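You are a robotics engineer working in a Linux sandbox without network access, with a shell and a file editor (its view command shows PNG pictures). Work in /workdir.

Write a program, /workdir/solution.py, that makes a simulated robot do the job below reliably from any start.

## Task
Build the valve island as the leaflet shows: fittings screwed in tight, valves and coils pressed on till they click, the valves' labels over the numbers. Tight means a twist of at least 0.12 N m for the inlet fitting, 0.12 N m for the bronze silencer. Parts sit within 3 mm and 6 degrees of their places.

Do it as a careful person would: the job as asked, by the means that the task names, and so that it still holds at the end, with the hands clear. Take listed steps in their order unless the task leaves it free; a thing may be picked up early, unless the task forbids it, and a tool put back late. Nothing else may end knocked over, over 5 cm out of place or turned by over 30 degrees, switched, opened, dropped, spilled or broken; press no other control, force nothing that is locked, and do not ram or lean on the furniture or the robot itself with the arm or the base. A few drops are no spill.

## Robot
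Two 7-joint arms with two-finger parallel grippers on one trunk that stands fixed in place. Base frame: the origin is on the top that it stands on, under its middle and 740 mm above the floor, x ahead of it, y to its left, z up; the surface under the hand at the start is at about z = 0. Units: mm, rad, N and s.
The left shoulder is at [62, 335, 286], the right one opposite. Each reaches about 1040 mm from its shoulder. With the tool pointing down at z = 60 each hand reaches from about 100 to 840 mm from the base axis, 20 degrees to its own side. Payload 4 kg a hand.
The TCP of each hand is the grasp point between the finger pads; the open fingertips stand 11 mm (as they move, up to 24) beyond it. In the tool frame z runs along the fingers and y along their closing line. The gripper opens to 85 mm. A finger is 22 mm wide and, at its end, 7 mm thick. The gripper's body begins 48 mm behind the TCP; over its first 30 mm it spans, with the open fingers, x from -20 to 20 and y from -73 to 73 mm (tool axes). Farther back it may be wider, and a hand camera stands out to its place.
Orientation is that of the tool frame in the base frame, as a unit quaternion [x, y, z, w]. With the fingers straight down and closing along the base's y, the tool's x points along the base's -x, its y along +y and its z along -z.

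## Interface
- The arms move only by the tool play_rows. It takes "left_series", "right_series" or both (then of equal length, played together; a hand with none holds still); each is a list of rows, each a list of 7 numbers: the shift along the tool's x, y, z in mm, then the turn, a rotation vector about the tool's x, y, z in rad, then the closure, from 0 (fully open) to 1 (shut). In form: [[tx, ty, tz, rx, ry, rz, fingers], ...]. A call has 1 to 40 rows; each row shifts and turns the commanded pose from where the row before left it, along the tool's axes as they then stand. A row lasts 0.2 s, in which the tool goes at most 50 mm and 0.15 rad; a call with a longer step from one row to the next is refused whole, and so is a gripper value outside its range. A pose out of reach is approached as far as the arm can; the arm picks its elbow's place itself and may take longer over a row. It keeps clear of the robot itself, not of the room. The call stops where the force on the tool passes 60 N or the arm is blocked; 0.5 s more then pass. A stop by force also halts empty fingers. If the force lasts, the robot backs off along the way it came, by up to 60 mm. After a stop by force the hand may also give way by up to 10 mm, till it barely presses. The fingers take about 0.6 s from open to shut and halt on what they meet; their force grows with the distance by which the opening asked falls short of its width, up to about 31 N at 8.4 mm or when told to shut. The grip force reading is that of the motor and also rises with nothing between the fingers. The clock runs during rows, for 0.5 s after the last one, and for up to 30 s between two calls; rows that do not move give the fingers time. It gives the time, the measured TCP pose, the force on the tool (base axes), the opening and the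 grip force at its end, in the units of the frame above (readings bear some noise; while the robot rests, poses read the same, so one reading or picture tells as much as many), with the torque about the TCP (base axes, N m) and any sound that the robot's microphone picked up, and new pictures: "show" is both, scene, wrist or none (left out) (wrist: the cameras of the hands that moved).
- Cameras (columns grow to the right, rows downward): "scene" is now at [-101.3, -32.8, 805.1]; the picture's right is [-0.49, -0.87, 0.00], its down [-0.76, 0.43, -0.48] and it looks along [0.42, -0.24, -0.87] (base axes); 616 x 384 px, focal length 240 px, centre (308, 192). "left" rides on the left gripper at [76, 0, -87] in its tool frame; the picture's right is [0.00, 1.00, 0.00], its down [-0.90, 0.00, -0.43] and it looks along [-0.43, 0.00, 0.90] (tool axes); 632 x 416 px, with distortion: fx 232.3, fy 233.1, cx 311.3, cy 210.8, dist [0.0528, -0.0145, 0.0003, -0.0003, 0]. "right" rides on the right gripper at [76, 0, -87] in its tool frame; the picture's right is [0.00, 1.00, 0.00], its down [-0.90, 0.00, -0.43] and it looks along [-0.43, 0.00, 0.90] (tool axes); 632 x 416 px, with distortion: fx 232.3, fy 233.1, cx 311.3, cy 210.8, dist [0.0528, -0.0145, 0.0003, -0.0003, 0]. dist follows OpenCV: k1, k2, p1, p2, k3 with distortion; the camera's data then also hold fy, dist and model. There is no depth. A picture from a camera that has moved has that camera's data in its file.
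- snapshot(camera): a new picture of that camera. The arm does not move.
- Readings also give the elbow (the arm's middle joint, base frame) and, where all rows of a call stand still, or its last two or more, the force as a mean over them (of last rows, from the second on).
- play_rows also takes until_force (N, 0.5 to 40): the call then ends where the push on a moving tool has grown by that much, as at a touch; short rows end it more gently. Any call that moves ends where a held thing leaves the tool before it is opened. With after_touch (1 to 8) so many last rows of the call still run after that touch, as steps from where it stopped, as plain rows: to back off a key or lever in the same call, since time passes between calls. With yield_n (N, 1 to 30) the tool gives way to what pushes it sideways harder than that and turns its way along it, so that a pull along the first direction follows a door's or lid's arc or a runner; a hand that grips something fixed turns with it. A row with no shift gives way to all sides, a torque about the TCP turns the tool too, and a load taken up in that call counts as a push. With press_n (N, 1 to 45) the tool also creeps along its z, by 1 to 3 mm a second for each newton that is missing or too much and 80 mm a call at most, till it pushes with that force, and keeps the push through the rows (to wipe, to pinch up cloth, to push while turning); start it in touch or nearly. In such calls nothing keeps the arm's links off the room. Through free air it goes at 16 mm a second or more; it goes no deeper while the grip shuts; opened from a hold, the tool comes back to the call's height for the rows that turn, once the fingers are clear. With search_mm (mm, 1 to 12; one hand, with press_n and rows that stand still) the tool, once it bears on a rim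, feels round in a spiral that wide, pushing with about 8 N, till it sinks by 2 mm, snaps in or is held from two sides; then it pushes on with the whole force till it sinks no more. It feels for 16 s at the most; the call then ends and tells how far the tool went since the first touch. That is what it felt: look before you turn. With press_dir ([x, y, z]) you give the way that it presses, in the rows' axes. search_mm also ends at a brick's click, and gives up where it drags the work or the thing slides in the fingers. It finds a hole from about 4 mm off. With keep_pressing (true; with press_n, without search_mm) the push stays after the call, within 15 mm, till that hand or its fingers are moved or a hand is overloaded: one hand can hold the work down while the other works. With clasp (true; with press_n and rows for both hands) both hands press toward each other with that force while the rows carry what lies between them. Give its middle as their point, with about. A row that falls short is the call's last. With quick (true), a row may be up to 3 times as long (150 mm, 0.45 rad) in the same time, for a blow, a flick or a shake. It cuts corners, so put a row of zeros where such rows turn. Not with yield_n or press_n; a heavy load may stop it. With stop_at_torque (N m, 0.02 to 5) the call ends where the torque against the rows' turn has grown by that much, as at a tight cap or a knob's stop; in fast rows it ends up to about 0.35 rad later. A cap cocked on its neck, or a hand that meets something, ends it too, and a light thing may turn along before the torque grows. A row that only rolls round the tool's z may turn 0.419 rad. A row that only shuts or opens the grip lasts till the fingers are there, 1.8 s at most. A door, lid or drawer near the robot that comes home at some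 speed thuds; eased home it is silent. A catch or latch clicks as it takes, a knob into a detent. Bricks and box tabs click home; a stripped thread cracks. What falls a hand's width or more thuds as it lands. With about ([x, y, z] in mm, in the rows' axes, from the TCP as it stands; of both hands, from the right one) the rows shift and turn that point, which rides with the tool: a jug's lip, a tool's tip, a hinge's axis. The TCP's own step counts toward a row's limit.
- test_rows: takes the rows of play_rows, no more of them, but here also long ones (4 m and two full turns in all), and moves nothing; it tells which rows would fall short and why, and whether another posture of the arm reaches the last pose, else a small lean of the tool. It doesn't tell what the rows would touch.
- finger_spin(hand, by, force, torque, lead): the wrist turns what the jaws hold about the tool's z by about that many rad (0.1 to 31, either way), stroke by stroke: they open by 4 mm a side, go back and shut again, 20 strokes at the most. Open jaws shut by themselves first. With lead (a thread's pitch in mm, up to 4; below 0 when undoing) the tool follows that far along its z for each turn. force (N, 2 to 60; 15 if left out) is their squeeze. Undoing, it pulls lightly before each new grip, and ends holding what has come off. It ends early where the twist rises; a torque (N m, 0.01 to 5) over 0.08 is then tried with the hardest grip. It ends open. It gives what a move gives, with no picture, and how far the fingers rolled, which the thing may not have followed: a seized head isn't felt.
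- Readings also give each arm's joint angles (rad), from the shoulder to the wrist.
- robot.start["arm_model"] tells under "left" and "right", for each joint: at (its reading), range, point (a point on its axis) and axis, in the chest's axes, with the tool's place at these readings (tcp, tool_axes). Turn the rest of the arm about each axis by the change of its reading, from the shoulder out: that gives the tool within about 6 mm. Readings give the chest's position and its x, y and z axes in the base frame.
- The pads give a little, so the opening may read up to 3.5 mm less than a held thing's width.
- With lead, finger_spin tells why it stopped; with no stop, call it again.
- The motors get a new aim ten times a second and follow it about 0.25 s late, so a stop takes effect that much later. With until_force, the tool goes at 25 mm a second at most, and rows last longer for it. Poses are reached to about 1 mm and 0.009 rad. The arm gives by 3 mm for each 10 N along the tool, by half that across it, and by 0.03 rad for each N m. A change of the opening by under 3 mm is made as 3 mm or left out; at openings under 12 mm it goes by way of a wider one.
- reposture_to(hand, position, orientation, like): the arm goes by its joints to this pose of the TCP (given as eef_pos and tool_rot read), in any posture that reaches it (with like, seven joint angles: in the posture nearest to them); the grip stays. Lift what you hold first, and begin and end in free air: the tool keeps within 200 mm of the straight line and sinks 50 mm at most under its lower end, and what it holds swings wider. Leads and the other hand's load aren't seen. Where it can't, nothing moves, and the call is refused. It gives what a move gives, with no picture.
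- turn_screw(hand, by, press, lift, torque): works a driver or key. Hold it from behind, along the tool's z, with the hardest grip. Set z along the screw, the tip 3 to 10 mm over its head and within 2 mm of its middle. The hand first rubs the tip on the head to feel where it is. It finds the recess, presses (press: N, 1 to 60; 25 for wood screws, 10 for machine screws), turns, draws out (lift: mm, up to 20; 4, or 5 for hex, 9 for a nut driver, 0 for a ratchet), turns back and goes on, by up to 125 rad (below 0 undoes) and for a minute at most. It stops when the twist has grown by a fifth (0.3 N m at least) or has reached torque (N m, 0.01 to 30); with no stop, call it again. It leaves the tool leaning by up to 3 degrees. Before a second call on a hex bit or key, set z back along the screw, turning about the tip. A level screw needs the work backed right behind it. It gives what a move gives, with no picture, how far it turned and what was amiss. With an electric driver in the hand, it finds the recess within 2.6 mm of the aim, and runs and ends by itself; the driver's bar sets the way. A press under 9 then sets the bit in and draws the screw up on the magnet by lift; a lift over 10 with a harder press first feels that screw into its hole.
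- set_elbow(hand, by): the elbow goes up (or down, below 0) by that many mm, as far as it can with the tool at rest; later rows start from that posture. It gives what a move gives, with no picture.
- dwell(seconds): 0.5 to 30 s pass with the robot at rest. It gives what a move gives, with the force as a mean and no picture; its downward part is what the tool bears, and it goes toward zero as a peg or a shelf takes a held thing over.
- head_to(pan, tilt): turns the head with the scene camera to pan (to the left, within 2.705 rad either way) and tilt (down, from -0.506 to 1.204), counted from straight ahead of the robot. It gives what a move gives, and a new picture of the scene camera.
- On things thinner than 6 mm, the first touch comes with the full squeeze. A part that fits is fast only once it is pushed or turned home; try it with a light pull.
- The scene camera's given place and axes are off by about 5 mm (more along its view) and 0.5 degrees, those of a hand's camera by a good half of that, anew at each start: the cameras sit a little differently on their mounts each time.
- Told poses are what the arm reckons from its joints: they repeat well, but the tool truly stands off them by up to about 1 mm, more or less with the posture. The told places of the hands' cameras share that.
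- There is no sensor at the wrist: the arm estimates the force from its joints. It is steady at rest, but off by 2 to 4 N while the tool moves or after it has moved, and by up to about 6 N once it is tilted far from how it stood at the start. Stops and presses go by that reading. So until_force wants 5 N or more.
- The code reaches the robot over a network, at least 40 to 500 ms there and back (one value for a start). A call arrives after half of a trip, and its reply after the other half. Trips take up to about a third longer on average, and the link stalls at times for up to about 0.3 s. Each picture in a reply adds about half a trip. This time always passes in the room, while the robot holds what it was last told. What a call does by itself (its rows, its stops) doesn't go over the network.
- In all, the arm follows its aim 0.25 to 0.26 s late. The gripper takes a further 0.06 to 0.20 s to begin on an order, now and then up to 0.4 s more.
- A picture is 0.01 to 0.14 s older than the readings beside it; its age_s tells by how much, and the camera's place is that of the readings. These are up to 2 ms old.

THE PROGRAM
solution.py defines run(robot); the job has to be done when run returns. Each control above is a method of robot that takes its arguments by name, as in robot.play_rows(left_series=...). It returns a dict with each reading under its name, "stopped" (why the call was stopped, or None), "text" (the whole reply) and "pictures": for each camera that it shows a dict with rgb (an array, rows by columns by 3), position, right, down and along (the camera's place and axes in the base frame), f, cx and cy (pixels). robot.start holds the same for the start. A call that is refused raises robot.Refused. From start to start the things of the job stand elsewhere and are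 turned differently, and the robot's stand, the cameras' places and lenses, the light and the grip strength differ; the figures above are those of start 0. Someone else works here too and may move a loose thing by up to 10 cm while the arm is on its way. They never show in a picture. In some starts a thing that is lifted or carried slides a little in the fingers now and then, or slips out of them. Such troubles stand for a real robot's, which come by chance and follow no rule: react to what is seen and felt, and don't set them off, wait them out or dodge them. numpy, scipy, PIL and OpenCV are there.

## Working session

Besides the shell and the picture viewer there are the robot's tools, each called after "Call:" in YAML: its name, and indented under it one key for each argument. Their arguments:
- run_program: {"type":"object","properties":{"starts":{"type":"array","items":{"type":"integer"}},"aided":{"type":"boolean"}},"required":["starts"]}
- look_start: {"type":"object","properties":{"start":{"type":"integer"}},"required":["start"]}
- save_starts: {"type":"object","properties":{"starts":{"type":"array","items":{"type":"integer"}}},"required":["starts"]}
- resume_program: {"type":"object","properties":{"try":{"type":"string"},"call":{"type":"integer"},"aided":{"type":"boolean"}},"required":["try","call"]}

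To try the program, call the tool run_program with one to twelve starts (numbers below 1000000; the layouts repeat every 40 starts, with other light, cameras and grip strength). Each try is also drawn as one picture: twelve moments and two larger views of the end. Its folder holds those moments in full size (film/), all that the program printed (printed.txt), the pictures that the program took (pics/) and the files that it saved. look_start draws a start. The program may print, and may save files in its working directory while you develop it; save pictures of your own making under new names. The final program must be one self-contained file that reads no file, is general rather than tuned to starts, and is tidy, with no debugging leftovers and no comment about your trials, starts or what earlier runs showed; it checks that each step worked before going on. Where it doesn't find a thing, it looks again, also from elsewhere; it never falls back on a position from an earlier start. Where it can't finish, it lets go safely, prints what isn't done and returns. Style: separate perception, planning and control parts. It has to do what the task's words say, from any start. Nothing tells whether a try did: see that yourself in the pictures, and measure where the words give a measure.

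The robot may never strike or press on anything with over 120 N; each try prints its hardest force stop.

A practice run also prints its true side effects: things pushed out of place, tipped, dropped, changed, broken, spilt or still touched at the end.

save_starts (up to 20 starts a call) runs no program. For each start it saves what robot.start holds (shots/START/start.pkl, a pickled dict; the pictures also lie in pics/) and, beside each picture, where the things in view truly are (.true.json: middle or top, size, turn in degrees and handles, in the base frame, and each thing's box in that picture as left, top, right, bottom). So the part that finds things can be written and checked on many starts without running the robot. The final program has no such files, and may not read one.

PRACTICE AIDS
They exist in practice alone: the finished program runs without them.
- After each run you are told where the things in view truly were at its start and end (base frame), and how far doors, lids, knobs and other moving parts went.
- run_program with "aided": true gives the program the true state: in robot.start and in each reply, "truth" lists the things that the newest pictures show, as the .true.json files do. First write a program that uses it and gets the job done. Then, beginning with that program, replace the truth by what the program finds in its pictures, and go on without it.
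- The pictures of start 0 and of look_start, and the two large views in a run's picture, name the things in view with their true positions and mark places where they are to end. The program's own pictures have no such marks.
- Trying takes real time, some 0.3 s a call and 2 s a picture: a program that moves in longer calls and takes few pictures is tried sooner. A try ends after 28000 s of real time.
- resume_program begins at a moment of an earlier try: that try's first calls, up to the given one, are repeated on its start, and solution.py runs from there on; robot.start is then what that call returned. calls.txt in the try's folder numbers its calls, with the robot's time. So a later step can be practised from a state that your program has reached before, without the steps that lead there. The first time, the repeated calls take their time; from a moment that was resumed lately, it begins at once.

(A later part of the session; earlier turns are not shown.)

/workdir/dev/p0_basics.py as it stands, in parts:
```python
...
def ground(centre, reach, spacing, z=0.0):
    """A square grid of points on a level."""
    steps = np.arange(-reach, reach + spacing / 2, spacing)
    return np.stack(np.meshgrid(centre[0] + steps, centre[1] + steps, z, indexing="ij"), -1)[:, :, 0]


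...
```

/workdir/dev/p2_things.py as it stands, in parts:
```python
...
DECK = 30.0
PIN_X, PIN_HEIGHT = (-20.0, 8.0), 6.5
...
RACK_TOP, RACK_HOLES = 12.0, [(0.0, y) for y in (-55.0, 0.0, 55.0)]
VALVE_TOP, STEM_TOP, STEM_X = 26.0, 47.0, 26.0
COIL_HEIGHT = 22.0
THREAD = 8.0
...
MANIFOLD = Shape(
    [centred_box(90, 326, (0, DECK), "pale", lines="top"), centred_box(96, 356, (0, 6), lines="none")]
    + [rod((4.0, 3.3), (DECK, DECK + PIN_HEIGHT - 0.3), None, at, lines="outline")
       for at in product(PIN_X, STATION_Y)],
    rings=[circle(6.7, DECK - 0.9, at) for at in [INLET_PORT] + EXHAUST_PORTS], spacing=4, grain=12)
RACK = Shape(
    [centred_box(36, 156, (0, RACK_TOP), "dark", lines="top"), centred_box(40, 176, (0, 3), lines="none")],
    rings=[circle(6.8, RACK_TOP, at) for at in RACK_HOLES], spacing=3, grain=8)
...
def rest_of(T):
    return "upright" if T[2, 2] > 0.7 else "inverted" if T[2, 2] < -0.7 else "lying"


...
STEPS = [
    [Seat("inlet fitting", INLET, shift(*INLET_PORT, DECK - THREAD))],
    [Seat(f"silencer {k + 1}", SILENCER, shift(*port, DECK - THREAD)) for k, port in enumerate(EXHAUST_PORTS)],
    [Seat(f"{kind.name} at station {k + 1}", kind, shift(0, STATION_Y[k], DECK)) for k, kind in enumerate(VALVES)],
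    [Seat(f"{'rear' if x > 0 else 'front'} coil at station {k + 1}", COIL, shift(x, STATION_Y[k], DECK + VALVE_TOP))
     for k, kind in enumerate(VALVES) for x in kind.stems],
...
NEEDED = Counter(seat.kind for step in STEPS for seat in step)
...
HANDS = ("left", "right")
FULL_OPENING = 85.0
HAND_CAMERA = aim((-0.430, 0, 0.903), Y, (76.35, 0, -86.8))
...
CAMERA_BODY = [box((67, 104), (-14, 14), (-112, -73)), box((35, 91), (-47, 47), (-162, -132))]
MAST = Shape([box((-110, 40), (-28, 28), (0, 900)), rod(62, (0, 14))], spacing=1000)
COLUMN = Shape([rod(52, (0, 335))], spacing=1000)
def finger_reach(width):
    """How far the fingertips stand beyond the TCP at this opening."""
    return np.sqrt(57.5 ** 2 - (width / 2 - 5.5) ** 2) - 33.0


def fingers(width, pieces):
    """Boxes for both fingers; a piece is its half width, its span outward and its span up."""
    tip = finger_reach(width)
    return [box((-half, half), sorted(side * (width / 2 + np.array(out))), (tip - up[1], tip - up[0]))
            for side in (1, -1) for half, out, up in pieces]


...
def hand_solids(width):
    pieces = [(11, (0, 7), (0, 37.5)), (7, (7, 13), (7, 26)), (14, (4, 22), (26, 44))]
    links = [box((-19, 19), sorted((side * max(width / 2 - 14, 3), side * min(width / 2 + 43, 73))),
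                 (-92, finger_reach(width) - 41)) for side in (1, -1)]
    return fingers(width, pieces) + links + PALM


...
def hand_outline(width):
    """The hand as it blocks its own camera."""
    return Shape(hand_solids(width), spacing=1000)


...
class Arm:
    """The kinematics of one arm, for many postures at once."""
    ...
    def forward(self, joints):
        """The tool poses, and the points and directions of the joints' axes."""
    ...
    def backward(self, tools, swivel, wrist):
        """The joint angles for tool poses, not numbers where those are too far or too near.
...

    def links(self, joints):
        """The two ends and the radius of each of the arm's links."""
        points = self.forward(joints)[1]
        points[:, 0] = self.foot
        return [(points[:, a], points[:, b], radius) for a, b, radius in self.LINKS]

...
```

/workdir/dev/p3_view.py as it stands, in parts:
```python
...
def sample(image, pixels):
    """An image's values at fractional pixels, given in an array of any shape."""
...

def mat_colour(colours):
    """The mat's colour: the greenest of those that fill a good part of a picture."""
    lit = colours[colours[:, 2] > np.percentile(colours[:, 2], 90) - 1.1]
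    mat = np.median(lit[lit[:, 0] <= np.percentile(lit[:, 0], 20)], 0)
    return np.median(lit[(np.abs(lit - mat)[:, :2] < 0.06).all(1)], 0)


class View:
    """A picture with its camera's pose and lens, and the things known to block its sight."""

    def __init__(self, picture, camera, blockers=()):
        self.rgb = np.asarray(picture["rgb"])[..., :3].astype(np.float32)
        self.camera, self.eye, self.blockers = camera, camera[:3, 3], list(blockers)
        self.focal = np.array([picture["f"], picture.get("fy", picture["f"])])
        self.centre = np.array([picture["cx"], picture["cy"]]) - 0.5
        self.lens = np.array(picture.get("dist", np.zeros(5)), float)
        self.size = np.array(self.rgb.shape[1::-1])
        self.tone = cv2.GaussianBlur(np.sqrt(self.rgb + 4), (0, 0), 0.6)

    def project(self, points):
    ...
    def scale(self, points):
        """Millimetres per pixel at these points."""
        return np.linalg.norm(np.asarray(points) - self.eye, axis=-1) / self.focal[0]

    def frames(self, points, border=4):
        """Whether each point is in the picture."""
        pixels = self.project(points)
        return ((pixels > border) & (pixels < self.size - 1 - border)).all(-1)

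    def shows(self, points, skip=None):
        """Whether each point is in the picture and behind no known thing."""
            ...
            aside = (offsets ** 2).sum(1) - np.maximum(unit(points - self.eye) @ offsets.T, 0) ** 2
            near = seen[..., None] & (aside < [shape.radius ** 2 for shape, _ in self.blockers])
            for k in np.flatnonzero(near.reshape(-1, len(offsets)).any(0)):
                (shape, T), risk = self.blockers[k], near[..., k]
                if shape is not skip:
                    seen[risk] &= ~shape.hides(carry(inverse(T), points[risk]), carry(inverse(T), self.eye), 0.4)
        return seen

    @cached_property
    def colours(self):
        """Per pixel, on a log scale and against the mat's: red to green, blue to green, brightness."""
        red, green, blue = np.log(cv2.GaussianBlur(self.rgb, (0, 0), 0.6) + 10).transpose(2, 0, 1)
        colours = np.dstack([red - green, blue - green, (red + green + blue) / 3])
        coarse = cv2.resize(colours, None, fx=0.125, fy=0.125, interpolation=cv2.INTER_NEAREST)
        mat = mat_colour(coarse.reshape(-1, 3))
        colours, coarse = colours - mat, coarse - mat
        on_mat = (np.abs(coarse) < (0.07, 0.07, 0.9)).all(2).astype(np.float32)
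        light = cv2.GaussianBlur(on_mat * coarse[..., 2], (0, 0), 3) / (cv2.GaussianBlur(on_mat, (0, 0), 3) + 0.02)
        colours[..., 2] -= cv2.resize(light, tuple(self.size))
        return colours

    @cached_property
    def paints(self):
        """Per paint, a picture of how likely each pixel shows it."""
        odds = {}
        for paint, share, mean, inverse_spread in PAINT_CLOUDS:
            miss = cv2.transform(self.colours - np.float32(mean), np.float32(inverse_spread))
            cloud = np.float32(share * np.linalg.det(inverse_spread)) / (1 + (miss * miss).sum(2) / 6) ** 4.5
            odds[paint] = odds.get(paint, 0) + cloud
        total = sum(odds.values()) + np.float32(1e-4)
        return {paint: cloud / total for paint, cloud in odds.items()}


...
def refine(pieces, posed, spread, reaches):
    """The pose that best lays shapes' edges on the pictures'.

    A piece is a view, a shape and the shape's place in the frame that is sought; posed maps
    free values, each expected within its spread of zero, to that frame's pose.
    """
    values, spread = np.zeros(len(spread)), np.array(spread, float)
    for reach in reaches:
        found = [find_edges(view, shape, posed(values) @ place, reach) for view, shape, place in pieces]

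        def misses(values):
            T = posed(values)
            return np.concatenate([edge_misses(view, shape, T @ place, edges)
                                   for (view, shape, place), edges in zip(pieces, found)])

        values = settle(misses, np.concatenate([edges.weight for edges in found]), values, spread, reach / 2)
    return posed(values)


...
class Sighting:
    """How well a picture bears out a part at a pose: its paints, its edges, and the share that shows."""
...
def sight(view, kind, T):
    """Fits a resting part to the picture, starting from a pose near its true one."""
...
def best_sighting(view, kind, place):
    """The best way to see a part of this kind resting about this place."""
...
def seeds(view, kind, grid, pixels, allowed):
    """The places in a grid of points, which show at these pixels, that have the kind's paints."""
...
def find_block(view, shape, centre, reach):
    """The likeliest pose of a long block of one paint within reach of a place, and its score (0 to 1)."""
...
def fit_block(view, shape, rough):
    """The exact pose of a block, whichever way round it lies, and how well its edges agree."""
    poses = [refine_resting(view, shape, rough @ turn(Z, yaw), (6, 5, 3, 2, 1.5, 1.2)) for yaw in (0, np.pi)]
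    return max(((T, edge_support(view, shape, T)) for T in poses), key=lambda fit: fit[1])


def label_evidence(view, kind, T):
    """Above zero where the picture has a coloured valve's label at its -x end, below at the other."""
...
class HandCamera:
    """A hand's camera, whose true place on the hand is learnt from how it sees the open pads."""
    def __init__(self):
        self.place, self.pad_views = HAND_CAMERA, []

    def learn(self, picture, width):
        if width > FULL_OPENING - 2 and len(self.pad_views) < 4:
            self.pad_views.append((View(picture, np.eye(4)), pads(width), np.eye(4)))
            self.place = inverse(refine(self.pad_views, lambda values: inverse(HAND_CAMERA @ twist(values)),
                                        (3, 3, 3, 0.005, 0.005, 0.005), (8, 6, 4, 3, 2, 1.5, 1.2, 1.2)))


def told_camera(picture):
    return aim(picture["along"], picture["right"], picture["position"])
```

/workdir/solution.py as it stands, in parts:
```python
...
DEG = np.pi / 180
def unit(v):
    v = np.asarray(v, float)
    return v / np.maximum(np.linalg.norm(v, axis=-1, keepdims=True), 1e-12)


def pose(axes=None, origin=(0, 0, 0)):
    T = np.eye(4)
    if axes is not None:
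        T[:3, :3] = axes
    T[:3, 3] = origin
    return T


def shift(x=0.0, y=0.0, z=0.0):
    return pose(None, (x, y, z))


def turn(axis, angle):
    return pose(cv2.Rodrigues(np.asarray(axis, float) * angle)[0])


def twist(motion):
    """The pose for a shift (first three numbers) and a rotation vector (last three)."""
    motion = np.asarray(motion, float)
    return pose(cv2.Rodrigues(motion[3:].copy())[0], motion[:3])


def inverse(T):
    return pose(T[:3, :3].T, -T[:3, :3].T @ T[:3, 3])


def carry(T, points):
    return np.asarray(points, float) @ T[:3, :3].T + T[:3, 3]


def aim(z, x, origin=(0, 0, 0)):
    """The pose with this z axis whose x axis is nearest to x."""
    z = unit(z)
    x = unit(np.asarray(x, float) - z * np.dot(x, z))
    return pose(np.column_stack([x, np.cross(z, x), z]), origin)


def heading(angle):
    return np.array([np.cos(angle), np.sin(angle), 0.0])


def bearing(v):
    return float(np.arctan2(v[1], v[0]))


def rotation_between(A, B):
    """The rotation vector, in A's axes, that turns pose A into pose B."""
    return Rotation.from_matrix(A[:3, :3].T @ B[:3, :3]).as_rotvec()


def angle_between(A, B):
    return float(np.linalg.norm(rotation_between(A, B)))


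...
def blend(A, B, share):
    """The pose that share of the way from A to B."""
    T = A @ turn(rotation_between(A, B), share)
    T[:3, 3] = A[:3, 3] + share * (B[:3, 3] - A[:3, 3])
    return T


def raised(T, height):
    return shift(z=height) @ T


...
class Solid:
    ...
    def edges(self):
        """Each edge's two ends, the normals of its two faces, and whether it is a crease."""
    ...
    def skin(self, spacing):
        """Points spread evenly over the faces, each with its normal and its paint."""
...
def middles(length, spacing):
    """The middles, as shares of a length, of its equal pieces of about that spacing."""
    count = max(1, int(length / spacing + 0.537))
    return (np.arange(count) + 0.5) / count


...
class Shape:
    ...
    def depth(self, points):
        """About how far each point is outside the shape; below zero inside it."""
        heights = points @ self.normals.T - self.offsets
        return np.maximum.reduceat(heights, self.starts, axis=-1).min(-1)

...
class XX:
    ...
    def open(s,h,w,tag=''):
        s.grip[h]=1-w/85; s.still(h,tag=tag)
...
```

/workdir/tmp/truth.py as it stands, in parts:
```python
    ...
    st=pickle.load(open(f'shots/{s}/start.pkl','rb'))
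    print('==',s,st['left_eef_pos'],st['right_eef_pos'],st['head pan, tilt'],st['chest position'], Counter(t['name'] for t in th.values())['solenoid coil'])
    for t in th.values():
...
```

View /workdir/tmp/m0.png

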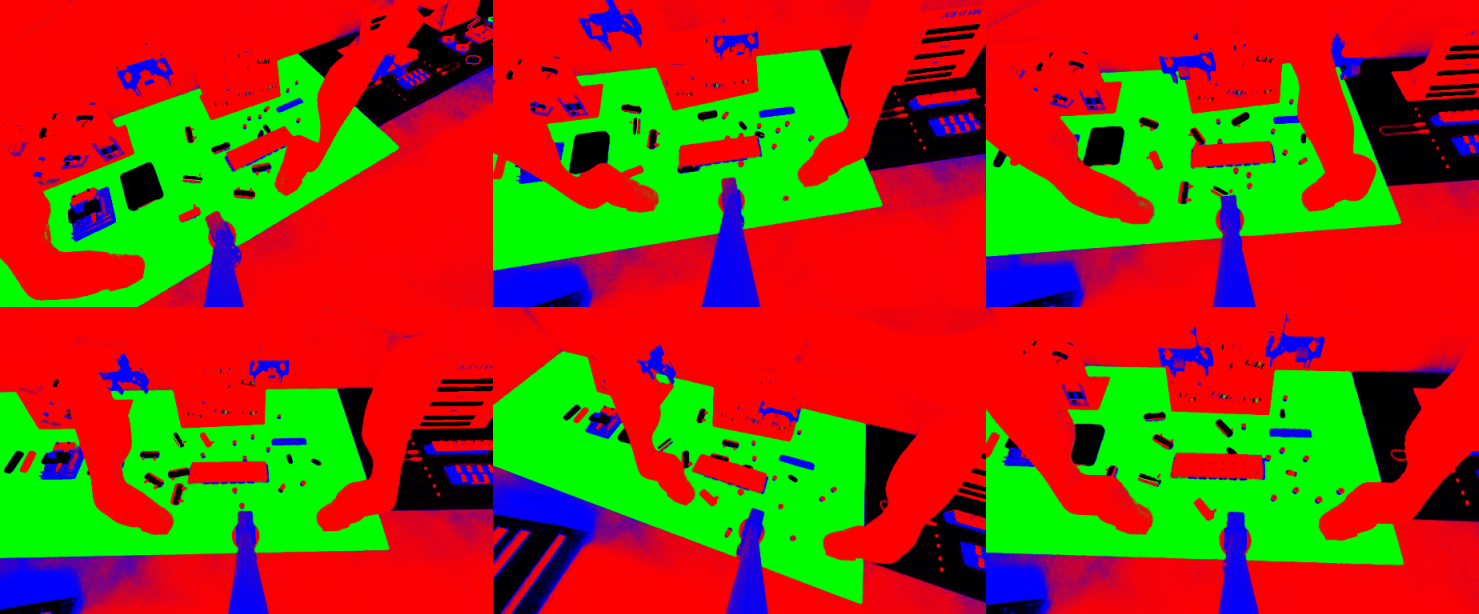

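```bash
cd /workdir; python3 - <<'E'
s=open('dev/p3_view.py').read()
a=s.index('def mat_colour'); b=s.index('class View:')
s=s[:a]+s[b:]
s=s.replace('''    def __init__(self, picture, camera, blockers=()):
''','''    def __init__(self, picture, camera, blockers=(), known_mat=None):
        self.known_mat = known_mat
''')
a=s.index('    @cached_property\n    def colours'); b=s.index('        on_mat = (np.abs')
s=s[:a]+'''    @cached_property
    def logs(self):
        """Per pixel, on a log scale: red to green, blue to green, brightness."""
        red, green, blue = np.log(cv2.GaussianBlur(self.rgb, (0, 0), 0.6) + 10).transpose(2, 0, 1)
        return np.dstack([red - green, blue - green, (red + green + blue) / 3])

    @cached_property
    def mat(self):
        """The mat's colour; at first sight, the greenest that fills a good part of the picture."""
        logs, mat = self.logs[::6, ::6].reshape(-1, 3), self.known_mat
        if mat is None:
            lit = logs[logs[:, 2] > np.percentile(logs[:, 2], 90) - 1.1]
            mat = np.median(lit[lit[:, 0] <= np.percentile(lit[:, 0], 20)], 0)
        alike = logs[(np.abs(logs - mat) < (0.06, 0.06, 0.7)).all(1)]
        return np.median(alike, 0) if len(alike) > 200 else mat

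    @cached_property
    def colours(self):
        """The logs against the mat's, with the unevenness of the light taken out."""
        colours = self.logs - self.mat
        coarse = colours[4::8, 4::8]
'''+s[b:]
s=s.replace('''        self.place, self.pad_views = HAND_CAMERA, []
''','''        self.place, self.pad_views, self.mat = HAND_CAMERA, [], None
''')
open('dev/p3_view.py','w').write(s)
E
cat > dev/p4_bench.py <<'E'
# --- The bench as it is known ---------------------------------------------------------

CELL, MAP_CORNER, MAP_SIZE = 10.0, np.array([-400.0, -1100.0]), (140, 220)
CELLS = np.dstack([(np.indices(MAP_SIZE).transpose(1, 2, 0) + 0.5) * CELL + MAP_CORNER, np.zeros(MAP_SIZE)])
TALL = 290.0
SHARP = 1.75


def map_values(heights, points):
    """What a map of the bench, of any fineness, holds under these points."""
    cell = np.float32(CELL * MAP_SIZE[0] / len(heights))
    rows, columns = (np.clip((points[..., k] - MAP_CORNER[k]) / cell, 0, heights.shape[k] - 1).astype(int)
                     for k in (0, 1))
    return heights[rows, columns]


def draw_heights(heights, things):
    """Raises a map of the bench to the tops of these things."""
    cell = CELL * MAP_SIZE[0] / len(heights)
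    pieces = [carry(T, np.vstack([solid.low, solid.high])) for shape, T in things for solid in shape.solids]
    drawn = np.zeros_like(heights)
    for corners in sorted(pieces, key=lambda corners: corners[:, 2].max()):
        outline = np.int32(16 * ((corners[:, :2] - MAP_CORNER) / cell - 0.5))[:, ::-1]
        cv2.fillConvexPoly(drawn, cv2.convexHull(outline.copy()), float(corners[:, 2].max()), shift=4)
    return np.maximum(heights, drawn)


def widened(heights, cells):
    return cv2.dilate(heights, cv2.getStructuringElement(cv2.MORPH_ELLIPSE, (2 * cells + 1,) * 2))


class Part:
    """A part as last seen. label is the evidence that its pose has the label at the right end."""

    def __init__(self, seen):
        self.kind, self.pose, self.scale = seen.kind, seen.pose, seen.scale
        self.label = 0.0 if len(self.kind.stems) == 2 else np.inf
        self.seat, self.hand, self.setbacks = None, None, Counter()

    @property
    def middle(self):
        return carry(self.pose, self.kind.shape.middle)

    def read_label(self, view):
        """Adds what the picture tells of the label; returns whether the pose had to be turned round."""
        if len(self.kind.stems) == 2:
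            self.label = np.clip(self.label, 0, 1.5) + label_evidence(view, self.kind, self.pose)
        if self.label >= 0:
            return False
        self.pose, self.label = self.pose @ turn(Z, np.pi), -self.label
        return True

    def overlaps(self, kind, T):
        corners = carry(inverse(self.pose) @ T, np.vstack([kind.shape.skin, kind.shape.middle]))
        return np.mean(self.kind.shape.depth(corners) < 1.0) > 0.1


class Bench:
    """The manifold, the rack and the parts, and how high anything else may stand."""

    def __init__(self, robot_body):
        self.robot_body = robot_body
        self.manifold, self.rack, self.parts = None, None, []
        self.ceiling = np.float32(TALL * (CELLS[..., 0] > 0))
        self.bare = np.zeros(MAP_SIZE, bool)
        self.sharpness = np.full(MAP_SIZE, np.inf)

    def fixtures(self):
        return [(shape, T) for shape, T in ((MANIFOLD, self.manifold), (RACK, self.rack)) if T is not None]

    def things(self, without=None):
        return self.fixtures() + [(part.kind.shape, part.pose) for part in self.parts if part is not without]

    def loose(self, kind=None):
        return [part for part in self.parts if not (part.seat or part.hand) and kind in (None, part.kind)]

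    def missing(self):
        return list(NEEDED - Counter(part.kind for part in self.parts))

    def open_seats(self, seats):
        return [seat for seat in seats if not any(part.seat is seat for part in self.parts)]

    def carve(self, view):
        """Where the mat shows behind a point, nothing stands as high as that point."""
        mat = cv2.erode(view.paints["mat"], np.ones((3, 3)))
        self.bare |= view.frames(CELLS) & (sample(mat, view.project(CELLS)) > 0.6)
        self.ceiling[self.bare] = 0
        for level in (25, 50, 80, 120, 170, 230):
            higher = self.ceiling > level
            points = CELLS[higher] + level * Z
            free = view.frames(points) & (sample(mat, view.project(points)) > 0.6)
            self.ceiling[higher] = np.where(free, level, self.ceiling[higher])

    def clutter(self):
        """The heights of the big things that have no part in the job."""
        known = widened(draw_heights(np.zeros_like(self.ceiling), self.things() + self.robot_body), 1) > 0
        rest = np.where(known, np.float32(0), self.ceiling)
        return np.minimum(rest, widened(cv2.morphologyEx(rest, cv2.MORPH_OPEN, np.ones((6, 6))), 2))

    def searched_area(self):
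        """Where loose parts may lie: on the mat round the manifold."""
        mat = cv2.morphologyEx(np.uint8(self.bare), cv2.MORPH_CLOSE, np.ones((7, 7))) > 0
        near = (np.abs(carry(inverse(self.manifold), CELLS)[..., :2]) < (480, 620)).all(-1)
        return near & (mat | (self.ceiling == 0) & (CELLS[..., 0] > 0)) & (self.clutter() == 0)

    def absorb(self, view):
        """Learns from a hand's picture; returns the loose parts that it bears out."""
        self.carve(view)
        near = view.scale(CELLS) < SHARP
        near[near] = view.shows(CELLS[near])
        self.sharpness[near] = np.minimum(self.sharpness[near], view.scale(CELLS[near]))
        if self.rack is None:
            self.find_rack(view)
        confirmed, doubted = self.recheck(view)
        for part in self.discover(view, doubted):
            self.parts.append(part)
            confirmed.append(part)
        for part in confirmed:
            part.read_label(view)
        return confirmed

    def find_rack(self, view):
        rough, score = find_block(view, RACK, view.eye, 300)
        if score > 0.55 and view.scale(rough[:3, 3]) < SHARP:
            T, support = fit_block(view, RACK, rough)
            if support > 0.5 and view.shows(carry(T, RACK.corners), skip=RACK).all():
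                self.rack = T

    def recheck(self, view):
        """Sorts the loose parts that should show into those that do and those in doubt."""
        confirmed, doubted = [], []
        for part in self.loose():
            if view.scale(part.middle) > SHARP or not view.frames(part.middle, 12):
                continue
            seen = Sighting(view, part.kind, part.pose)
            better = seen.scale < 1.1 * part.scale
            if seen.share > 0.6 and (better or not seen.credible):
                seen = sight(view, part.kind, part.pose)
            if seen.credible:
                confirmed.append(part)
                part.pose, part.scale = seen.pose, min(part.scale, seen.scale)
            elif seen.share > 0.75 and seen.paint < 0.3:
                self.forget(part)
            elif seen.share > 0.75:
                doubted.append(part)
        return confirmed, doubted

    def forget(self, part):
        """Drops a part that is no longer where it was; the bench round it wants a new look."""
        self.parts.remove(part)
        self.sharpness[np.linalg.norm((CELLS - part.middle)[..., :2], axis=-1) < 170] = np.inf

    def discover(self, view, doubted):
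        """Finds parts where none is known, and drops the older entries that they replace."""
        known = [part for part in self.parts if part not in doubted and not part.hand]
        taken = draw_heights(np.zeros(np.multiply(MAP_SIZE, 2), np.float32),
                             self.fixtures() + [(part.kind.shape, part.pose) for part in known])
        grid = ground(view.eye, 360, 3, 14)
        allowed = ((view.scale(grid) < SHARP) & (map_values(taken, grid) == 0)
                   & map_values(self.searched_area(), grid))
        allowed[allowed] = view.shows(grid[allowed])
        pixels = view.project(grid)
        sightings = [best_sighting(view, kind, seed * (1, 1, 0)) for kind in NEEDED
                     for seed in seeds(view, kind, grid, pixels, allowed)[:NEEDED[kind] + 3]]
        found = []
        for seen in sorted((seen for seen in sightings if seen and seen.credible), key=lambda seen: -seen.merit):
            twins = [part for part in self.parts + found if part.kind is seen.kind and NEEDED[seen.kind] == 1]
            if any(part.overlaps(seen.kind, seen.pose) for part in known + found) or any(
                    part.seat or part.hand or part in found for part in twins):
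                continue
            found.append(Part(seen))
            for part in self.loose():
                if part in twins or part.overlaps(seen.kind, seen.pose):
                    found[-1].setbacks = part.setbacks
                    self.parts.remove(part)
        return found


def locate_seat(view, bench, anchor):
    """The pose of the manifold or the rack as this picture has it, so that the hand's own errors cancel."""
    shape, T = (MANIFOLD, bench.manifold) if anchor is MANIFOLD else (RACK, bench.rack)
    pieces = [(view, shape, np.eye(4))]
    pieces += [(view, part.kind.shape, part.seat.place) for part in bench.parts
               if shape is MANIFOLD and part.seat and part.kind.family == "valve"]
    return refine(pieces, lambda values: T @ twist((*values[:2], 0, 0, 0, values[2])), (1.5, 1.5, 0.005), (4, 3, 2, 1.5))


def locate_in_hand(view, kind, tool, held):
    """How a part sits between the pads, where it may have slid or tipped from its pose held."""
    def slid(values):
        pivot = shift(z=12)
        return tool @ pivot @ twist(values) @ inverse(pivot) @ held

    def fitted(start):
        spread = (2.5, 0.3, 2.5, 0.01, 0.06, 0.01)
        return Sighting(view, kind, refine([(view, kind.shape, np.eye(4))], lambda values: slid(start + values),
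                                           spread, (6, 4, 3, 2, 1.5, 1.2)))

    seen = fitted(np.zeros(6))
    if seen.edge < 0.55:
        starts = [np.array([x, 0, z, 0, tip * DEG, 0]) for x, z, tip in product((-5, 0, 5), (0, 5), (-10, 0, 10))]
        other = max(map(fitted, starts), key=lambda seen: seen.merit)
        seen = other if other.merit > 1.15 * seen.merit else seen
    return seen


E
cat > dev/p5_plan.py <<'E'
# ======================================================================================
# Planning
# ======================================================================================

# --- Grasps ---------------------------------------------------------------------------

Grasp = namedtuple("Grasp", "tool width opening cost fits")
"""The tool's pose in a part's frame, and whether the part can be fitted from this grip."""

HOVER = 65.0
STEEPEST = np.cos(66 * DEG)


def pinch(frame, lean, camera, span, depth, width, fits=False):
    """A grasp that closes along the frame's y on what reaches over a span of its z.

    The hand leans from z towards x, with its camera on that side (1) or the other (-1).
    The pads stay within the span and go no further than depth beyond the axis.
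    """
    sine, cosine = np.sin(lean * DEG), np.cos(lean * DEG)
    approach = -X * sine - Z * cosine
    tip = X * min(11 * abs(cosine) - depth, 0) + Z * (span[0] + 11 * sine if lean <= 90 else span[1] - 11 * sine)
    tool = frame @ aim(approach, camera * np.cross(Y, -approach), tip - approach * finger_reach(width))
    return Grasp(tool, width, round(width + 16), (lean / 30) ** 2 * 0.8 if fits else 0.0, fits)


@lru_cache(maxsize=None)
def grasps_of(kind):
    sides, grasps = (1, -1), []
    if kind.family == "valve":
        for yaw, camera in product((0, np.pi), sides):
            grasps += [pinch(turn(Z, yaw), lean, camera, (11 - lean / 5, None), 11, 20, True)
                       for lean in (0, 15, 30) if lean or camera > 0]
            grasps += [pinch(shift(x) @ turn(Z, yaw + 90 * DEG), lean, camera, (VALVE_TOP + 1.5, None), 8, 9)
                       for x in kind.stems for lean in (0, 25, 35, 45, 55, 65) if lean or camera > 0]
        for side, yaw, lean, camera in product(sides, (0, np.pi), (0, 25), sides):
            flat = shift(z=VALVE_TOP / 2) @ turn(X, side * 90 * DEG) @ turn(Z, yaw)
            grasps += [pinch(flat, lean, camera, (-7, None), 11, VALVE_TOP)] if lean or camera > 0 else []
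        return grasps
    if kind.family == "coil":
        span, width, fitting_leans = (7, COIL_HEIGHT - 3), 21.8, (0, 15, 30)
    else:
        span, width, fitting_leans = (THREAD + 2.5, 30), 23, (0,)
    for roll, lean, camera in product(np.arange(12) * 30 * DEG, (0, 15, 30), sides):
        if lean or camera > 0:
            low = (span[0] - lean / 15, span[1])
            grasps.append(pinch(turn(Z, roll), lean, camera, low, 11, width, lean in fitting_leans))
    for lean, camera in product((35, 45, 55, 65, 90, 125, 145), sides):
        low = (span[0] - 1 if kind.family == "fitting" else 2, span[1])
        grasps.append(pinch(np.eye(4), lean, camera, low, 9, width))
    return grasps


def grasp_frame(kind, T):
    """A part's pose without the roll that makes no odds: a round part lies with its x axis up."""
    if kind.family == "valve":
        return T
    return aim(T[:3, 2], Z if rest_of(T) == "lying" else X, T[:3, 3])


# --- Free room ------------------------------------------------------------------------

def surface(solids, spacing):
    points = [point for solid in solids for point, _, _ in solid.skin(spacing)]
    points += [a + share * (b - a) for solid in solids for a, b, *_ in solid.edges()
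               for share in (0, *middles(np.linalg.norm(b - a), spacing), 1)]
    return np.unique(np.round(np.array(points) / 2), axis=0).astype(np.float32) * 2


@lru_cache(maxsize=None)
def hand_points(opening, spacing):
    """Points over the hand's surface, closer together on the fingertips."""
    tips = fingers(opening, [(11, (0, 7), (0, 12))])
    corners = np.vstack([ring for solid in tips for ring in (solid.low, solid.high)])
    return np.vstack([surface(hand_solids(opening) + CAMERA_BODY, spacing), surface(tips, spacing / 2), corners])


@lru_cache(maxsize=None)
def grasping_points(width, opening):
    """Points over the room that the hand takes as it comes in along its axis and shuts."""
    hand = hand_points(opening, 12)
    shut = hand_points(width, 12)
    return np.vstack([shut[shut[:, 2] > 10]] + [hand - back * Z for back in (0, HOVER / 2, HOVER)])


@lru_cache(maxsize=None)
def part_points(kind):
    return surface(kind.shape.solids, 12)


def carried(tools, points):
    return points @ tools[..., :3, :3].swapaxes(-1, -2) + tools[..., None, :3, 3]


Route = namedtuple("Route", "rise postures drop")
"""Straight up by rise, from posture to posture by the joints, and straight down by drop."""

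STANCES = [(swivel, wrist) for wrist in (1, -1) for swivel in (0, 0.35, -0.35, 0.7, -0.7)]


class Room:
    """The room over the bench as one arm finds it: what it can reach, and by which way."""

    def __init__(self, arm, bench, other_arm, without=None):
        self.arm = arm
        coarse = draw_heights(bench.clutter(), other_arm)
        fine = cv2.resize(coarse, None, fx=5, fy=5, interpolation=cv2.INTER_NEAREST)
        fine = draw_heights(fine, bench.things(without) + bench.robot_body)
        self.close = widened(fine, 1)
        coarse = fine.reshape(MAP_SIZE[0], 5, MAP_SIZE[1], 5).max((1, 3))
        self.wide, self.for_links = widened(coarse, 1) + 15, widened(coarse, 5) + 55

    def fits(self, tool, points):
        points = carry(tool, points)
        return bool((points[:, 2] > map_values(self.close, points)).all())

    def links_clear(self, joints):
        axes = self.arm.forward(joints)[1]
        spans = [(axes[:, 1], axes[:, 3], (0.5, 0.65, 0.8)), (axes[:, 3], axes[:, 5], (0, 0.2, 0.4, 0.6, 0.8)),
                 (axes[:, 5], axes[:, 6], (0, 0.3, 0.6))]
        points = np.array([a + share * (b - a) for a, b, shares in spans for share in shares])
        return bool((points[..., 2] > map_values(self.for_links, points)).all())

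    def postures(self, moves):
        """For each short move (a few tool poses), the cost and the postures of its best stance."""
        count, length = moves.shape[:2]
        best, postures = np.full(count, np.inf), np.zeros((count, length, 7))
        for swivel, wrist in STANCES:
            toll = 0.8 * swivel ** 2 + 0.6 * (wrist < 0)
            open_ = np.flatnonzero(best > toll)
            joints = self.arm.backward(moves[open_].reshape(-1, 4, 4), swivel, wrist).reshape(-1, length, 7)
            slack = np.minimum(joints - self.arm.limits[:, 0], self.arm.limits[:, 1] - joints).min(1)
            bent = np.abs(joints[..., [3, 5]]).min(1)
            cost = toll + (np.maximum(1 - slack / 0.45, 0) ** 2).sum(1) * 2 + np.maximum(1 - bent / 0.45, 0).sum(1)
            sound = (slack > 0.07).all(1) & (np.ptp(joints, axis=1) < 0.9).all(1) & (bent[:, 0] > 0.3)
            better = sound & (cost < best[open_])
            best[open_[better]], postures[open_[better]] = cost[better], joints[better]
        return best, postures

    def passes(self, start, goal, points):
        """Whether hand, load and links keep well clear between two postures."""
        steps = 2 + int(np.abs(goal - start) @ (18, 18, 14, 14, 9, 9, 4))
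        joints = np.linspace(start, goal, steps)
        points = carried(self.arm.forward(joints)[0].astype(np.float32), points)
        return bool((points[..., 2] > map_values(self.wide, points)).all()) and self.links_clear(joints)

    def lifts(self, joints, points):
        """The heights to which the tool can go straight up and be clear there, each with its posture."""
        heights = np.array([0, 40, 90, 160, 240, 330])
        tool = self.arm.forward(joints)[0][0]
        ways = self.arm.backward(np.array([raised(tool, height) for height in heights]),
                                 self.arm.swivel(joints), np.sign(joints[5]))
        ways = joints + ways - ways[0]
        sound = (np.abs(np.diff(ways, axis=0)) < 0.8).all(1) & self.arm.allows(ways[1:], 0.04)
        count = 1 + int(np.cumprod(sound).sum())
        ways[0] = joints
        return [(height, way) for height, way in zip(heights[:count], ways) if self.passes(way, way, points)]

    def route(self, start, goal, points):
        """The shortest way found from one posture to another, or None."""
        vias = [[]] + [[via] for via in self.arm.vias(start, goal)]
        trials = [(0.004 * (rise + drop) + 0.3 * (bool(rise) + bool(drop)) + 0.5 * len(via)
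                   + np.abs(np.diff([first, *via, last], axis=0)).max(1).sum(), rise, [first, *via, last], drop)
                  for (rise, first), via, (drop, last)
                  in product(self.lifts(start, points), vias, self.lifts(goal, points))]
        known = {}
        for _, rise, postures, drop in sorted(trials, key=lambda trial: trial[0]):
            for a, b in zip(postures, postures[1:]):
                if (id(a), id(b)) not in known:
                    known[id(a), id(b)] = self.passes(a, b, points)
                if not known[id(a), id(b)]:
                    break
            else:
                return Route(rise, postures, drop)
        return None


# --- What to do next ------------------------------------------------------------------

Trip = namedtuple("Trip", "hand tool route")
Stage = namedtuple("Stage", "name places tolls")
"""The poses among which a part may be put next, each with a cost of its own."""
Transfer = namedtuple("Transfer", "hand grasp stage place pick_postures put_postures")


def near_moves(tools):
    """Each tool pose with the poses behind it and above it from which it is come to."""
    return np.stack([tools, tools @ shift(z=-HOVER), shift(z=HOVER) @ tools], 1)


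class Planner:
    """Chooses hands, grasps, places and ways, for the bench and the arms as they stand."""

    def __init__(self, arms, bench, joints, busy):
        self.arms, self.bench, self.joints, self.busy = arms, bench, joints, busy
        self.rooms = {}

    def room(self, hand, without=None):
        if (hand, without) not in self.rooms:
            other = next(name for name in HANDS if name != hand)
            posture = self.joints[other] if self.busy is None else self.arms[other].parked(self.joints[other])
            self.rooms[hand, without] = Room(self.arms[hand], self.bench, self.arms[other].outline(posture), without)
        return self.rooms[hand, without]

    def effort(self, hand, postures):
        """The cost of getting to these postures, with that of a change of hands."""
        return 0.25 * np.abs(postures - self.joints[hand]).max(-1) + 1.2 * (hand != self.busy)

    def trip(self, hand, tool, posture, points, without=None):
        route = self.room(hand, without).route(self.joints[hand], posture, points)
        return route and Trip(hand, tool, route)

    def parking(self, hand):
        posture = self.arms[hand].parked(self.joints[hand])
        return self.trip(hand, self.arms[hand].forward(posture)[0][0], posture, hand_points(FULL_OPENING, 25))

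    def look(self, target, distance, facing=None, shun=()):
        """A trip that brings a camera to see the target, from the side that it is facing if given."""
        ray, tools, tolls = unit(HAND_CAMERA[:3, 2] - 0.17 * HAND_CAMERA[:3, 1]), [], []
        for yaw, lean, far in product(np.arange(12) * 30 * DEG, (0, -20, 20, -35), (1, 1.2, 1.45)):
            T = aim(-Z, heading(yaw)) @ turn(Y, lean * DEG)
            back = -T[:3, :3] @ ray
            if facing is None or back @ facing > 0.5:
                tools.append(shift(*(target + back * distance * far - carry(T, HAND_CAMERA[:3, 3]))) @ T)
                tolls.append(abs(lean) / 40 + 5 * (far - 1) + 3 * sum(back @ other > 0.97 for other in shun))
        points, trials = hand_points(FULL_OPENING, 25), []
        for hand in HANDS:
            costs, postures = self.room(hand).postures(np.array(tools)[:, None])
            costs += tolls + self.effort(hand, postures[:, 0])
            trials += [(costs[k], hand, tools[k], postures[k, 0]) for k in np.flatnonzero(np.isfinite(costs))]
        for _, hand, tool, posture in sorted(trials, key=lambda trial: trial[0]):
            room, eye = self.room(hand), carry(tool, HAND_CAMERA[:3, 3])
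            line = np.linspace(target + 45 * unit(eye - target), eye, 40)
            if (line[:, 2] > map_values(room.close, line)).all() and room.passes(posture, posture, points):
                trip = self.trip(hand, tool, posture, points)
                if trip:
                    return trip
        return None

    def spots(self, part):
        """Well seen places on the bare mat with room for a part, and how little room each has."""
        bench = self.bench
        taken = draw_heights(bench.clutter(), bench.things(part) + bench.robot_body) > 0
        free = bench.searched_area() & (bench.sharpness < SHARP) & ~taken
        room = cv2.distanceTransform(np.uint8(free), cv2.DIST_L2, 5) * CELL
        least, spots = part.kind.shape.radius + 12, []
        worth = np.minimum(room, least + 40) - 0.03 * np.linalg.norm(CELLS - bench.manifold[:3, 3], axis=-1)
        worth[room < least] = -np.inf
        while len(spots) < 20 and np.isfinite(worth.max()):
            cell = np.unravel_index(worth.argmax(), MAP_SIZE)
            spots.append((CELLS[cell], max(1 - (room[cell] - least) / 40, 0)))
            worth[np.linalg.norm(CELLS - CELLS[cell], axis=-1) < 90] = -np.inf
        return spots

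    def stages(self, part, seat):
        """The part's seat, then the places where it may stand, then those where it may lie."""
        kind, bench = part.kind, self.bench
        yaws = [turn(Z, yaw) for yaw in np.arange(12) * 30 * DEG]
        place = bench.manifold @ seat.place
        seats = [place] if kind.family == "valve" else [place @ yaw for yaw in yaws]
        stages, spots = [Stage("seat", np.array(seats), np.zeros(len(seats)))], self.spots(part)
        for rest in ("upright", "lying"):
            places = [(shift(*spot) @ yaw @ grasp_frame(kind, resting),
                       cramped + 0.002 * np.linalg.norm(spot - place[:3, 3]))
                      for resting in kind.rests if rest_of(resting) == rest
                      for (spot, cramped), yaw in product(spots, yaws)]
            if rest == "upright" and kind.family == "fitting" and bench.rack is not None:
                holes = [bench.rack @ shift(*hole, RACK_TOP - THREAD) for hole in RACK_HOLES]
                places += [(hole @ yaw, -4.0) for hole, yaw in product(holes, yaws)
                           if all(distance(hole, other.pose) > 25 for other in bench.loose() if other is not part)]
            if places:
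                stages.append(Stage(rest, *map(np.array, zip(*places))))
        return stages

    def puts(self, part, hand, grasp, stage):
        """The places of a stage that the arm reaches with this grasp: cost, place and postures."""
        tools = stage.places @ grasp.tool
        steep = np.flatnonzero(-tools[:, 2, 2] > STEEPEST)
        if not len(steep) or (stage.name == "seat" and not grasp.fits):
            return []
        costs, postures = self.room(hand, part).postures(near_moves(tools[steep]))
        return [(cost + stage.tolls[k], stage.places[k], posture)
                for cost, k, posture in zip(costs, steep, postures) if np.isfinite(cost)]

    def admits(self, part, hand, grasp, place, postures, seated=False):
        """Whether hand and arm have room at a place of the part."""
        room, tool = self.room(hand, part), place @ grasp.tool
        points = grasping_points(round(grasp.width), release_opening(grasp) if seated else grasp.opening)
        turns = np.arange(6) * 30 * DEG if seated and part.kind.family == "fitting" else [0]
        return all(room.fits(tool @ turn(Z, angle), points) for angle in turns) and room.links_clear(postures)

    def picks(self, part, start, hand, stage):
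        """The grasps by which the hand can take a part from a pose: cost, grasp and postures."""
        frame = grasp_frame(part.kind, start)
        grasps = [grasp for grasp in grasps_of(part.kind) if -(frame @ grasp.tool)[2, 2] > STEEPEST
                  and (grasp.fits or stage.name != "seat")
                  and (-(stage.places @ grasp.tool)[:, 2, 2] > STEEPEST).any()]
        if not grasps:
            return []
        tools = frame @ np.array([grasp.tool for grasp in grasps])
        costs, postures = self.room(hand, part).postures(near_moves(tools))
        costs += self.effort(hand, postures[:, 1]) + 1.5 * (1 + tools[:, 2, 2])
        costs += [grasp.cost + 1.5 * part.setbacks[hand, id(grasp)] for grasp in grasps]
        picks = ((costs[k], grasps[k], postures[k]) for k in np.argsort(costs) if np.isfinite(costs[k])
                 and self.admits(part, hand, grasps[k], frame, postures[k]))
        return list(islice(picks, 40 if stage.name == "seat" else 6))

    def best_transfer(self, part, stages, offers):
        """The cheapest transfer to the last of the stages from which the earlier ones can be reached.

        An offer is a hand with a cost, a grasp and the postures from which it sets out.
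        """
        stage, dead_ends = stages[-1], []
        trials = [(cost + toll + 0.25 * np.abs(there[2] - here[2]).max(), Transfer(hand, grasp, stage, place, here, there))
                  for hand, cost, grasp, here in offers for toll, place, there in self.puts(part, hand, grasp, stage)]
        for _, transfer in islice(sorted(trials, key=lambda trial: trial[0]), 400):
            hand, grasp, _, place, here, there = transfer
            frame = grasp_frame(part.kind, place)
            if len(dead_ends) > 8:
                break
            if (any(np.allclose(frame, other) for other in dead_ends)
                    or not self.admits(part, hand, grasp, place, there, stage.name == "seat")):
                continue
            if len(stages) > 1 and not self.transfer(part, place, stages[:-1], onward=True):
                dead_ends.append(frame)
            elif self.room(hand, part).route(here[2], there[2], load_points(part.kind, grasp)):
                return transfer
        return None

    def transfer(self, part, start, stages, onward=False):
        """The transfer that brings a part furthest towards its seat, or None."""
        for count in range(len(stages) if onward else 1, len(stages) + 1):
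            offers = [(hand, *pick) for hand in HANDS for pick in self.picks(part, start, hand, stages[count - 1])]
            transfer = self.best_transfer(part, stages[:count], offers)
            if transfer:
                return transfer
        return None

    def delivery(self, part, grasp, stages):
        """Where a part in the hand goes: as far as can be, else anywhere."""
        offers = [(part.hand, 0.0, grasp, np.tile(self.joints[part.hand], (3, 1)))]
        choices = [stages[:count] for count in range(1, len(stages) + 1)] + [[stage] for stage in stages[1:]]
        return next(filter(None, (self.best_transfer(part, chosen, offers) for chosen in choices)), None)


def release_opening(grasp):
    return round(grasp.width + 10)


def load_points(kind, grasp):
    """Points over the hand and the part that it holds."""
    return np.vstack([hand_points(round(grasp.width), 25), carry(inverse(grasp.tool), part_points(kind))])


E
cat > dev/p6_control.py <<'E'
# ======================================================================================
# Control
# ======================================================================================

class Setback(Exception):
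    """A step did not go as planned; the job goes on from what is then seen."""


class Rig:
    """The robot's controls, with its newest readings and the poses last asked of its hands."""

    def __init__(self, robot):
        self.robot, self.state, self.sounds = robot, robot.start, []
        chest = pose(np.array(self.state["chest axes"]).T, self.state["chest position"])
        self.arms = {hand: Arm(self.state["arm_model"][hand], chest) for hand in HANDS}
        self.aims = {hand: self.tool(hand) for hand in HANDS}
        self.closures = dict.fromkeys(HANDS, 0.0)

    def tool(self, hand):
        return pose(Rotation.from_quat(self.state[hand + "_tool_rot"]).as_matrix(), self.state[hand + "_eef_pos"])

    def joints(self, hand):
        return np.array(self.state[hand + "_joint angles"])

    def width(self, hand):
        return self.state[hand + "_width"]

    def call(self, control, **arguments):
        try:
            reply = getattr(self.robot, control)(**arguments)
        except self.robot.Refused as refusal:
            raise Setback(f"{control} was refused: {refusal}") from None
        self.state = {**self.state, "stopped": None, **reply}
        self.sounds += [reply["heard"]] if "heard" in reply else []
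        return reply

    def arrive(self, hand, goal):
        """Notes where the hand is now aimed; returns whether that is the goal."""
        tool = self.tool(hand)
        there = not self.state["stopped"] and distance(tool, goal) < 5 and angle_between(tool, goal) < 0.04
        self.aims[hand] = goal if there else tool
        return there

    def slide(self, hand, goal, step=40.0, **options):
        """Moves the tool straight towards a pose, by that many mm a row; returns whether it got there."""
        start = self.aims[hand]
        count = int(max(distance(start, goal) / step, angle_between(start, goal) / 0.12)) + 1
        way = [blend(start, goal, k / count) for k in range(count + 1)]
        rows = [[*(inverse(a) @ b)[:3, 3].tolist(), *rotation_between(a, b).tolist(), self.closures[hand]]
                for a, b in zip(way, way[1:])]
        for first in range(0, count, 40):
            self.call("play_rows", **{hand + "_series": rows[first:first + 40]}, **options)
            if not self.arrive(hand, way[min(first + 40, count)]):
                return False
        return True

    def glide(self, hand, goal, step=40.0, **options):
        if not self.slide(hand, goal, step, **options):
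            raise Setback(f"the {hand} hand fell short: {self.state['stopped'] or 'out of reach'}")

    def stay(self, hand, count=1, **options):
        return self.call("play_rows", **{hand + "_series": [[0.0] * 6 + [self.closures[hand]]] * count}, **options)

    def grip(self, hand, opening):
        closure = 1 - opening / FULL_OPENING
        if closure != self.closures[hand]:
            self.closures[hand] = closure
            self.stay(hand)

    def swing(self, hand, start, goal, tool=None):
        """Goes from posture to posture by the joints, in halves where the tool would stray or sink."""
        arm = self.arms[hand]
        tools = arm.forward(np.linspace(start, goal, 13))[0]
        way = tools[:, :3, 3]
        stray = np.linalg.norm(way - np.linspace(way[0], way[-1], 13), axis=1).max()
        if stray > 130 or way[:, 2].min() < min(way[0, 2], way[-1, 2]) - 25:
            self.swing(hand, start, (start + goal) / 2)
            self.swing(hand, (start + goal) / 2, goal, tool)
            return
        tool = tools[-1] if tool is None else tool
        self.call("reposture_to", hand=hand, position=tool[:3, 3].tolist(),
                  orientation=Rotation.from_matrix(tool[:3, :3]).as_quat().tolist(), like=goal.tolist())
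        if not self.arrive(hand, tool) or np.abs(self.joints(hand) - goal)[[3, 5, 6]].max() > 0.5:
            raise Setback(f"the {hand} arm did not reach its posture: {self.state['stopped']}")

    def travel(self, trip):
        hand, tool, (rise, postures, drop) = trip
        if rise:
            self.glide(hand, raised(self.aims[hand], rise))
        for start, goal in zip(postures, postures[1:]):
            self.swing(hand, start, goal, raised(tool, drop) if goal is postures[-1] else None)
        if drop:
            self.glide(hand, tool)

    def press(self, hand, force, search=None):
        """Pushes straight down with that force, feeling round for the hole if a search width is given."""
        options = {"press_n": force, "press_dir": (-self.aims[hand][2, :3]).tolist()}
        self.stay(hand, 3, **options, **({"search_mm": search} if search else {}))
        self.aims[hand] = self.tool(hand)

    def spin(self, hand, angle, torque, lead):
        """Screws the held thing in; the fingers end open."""
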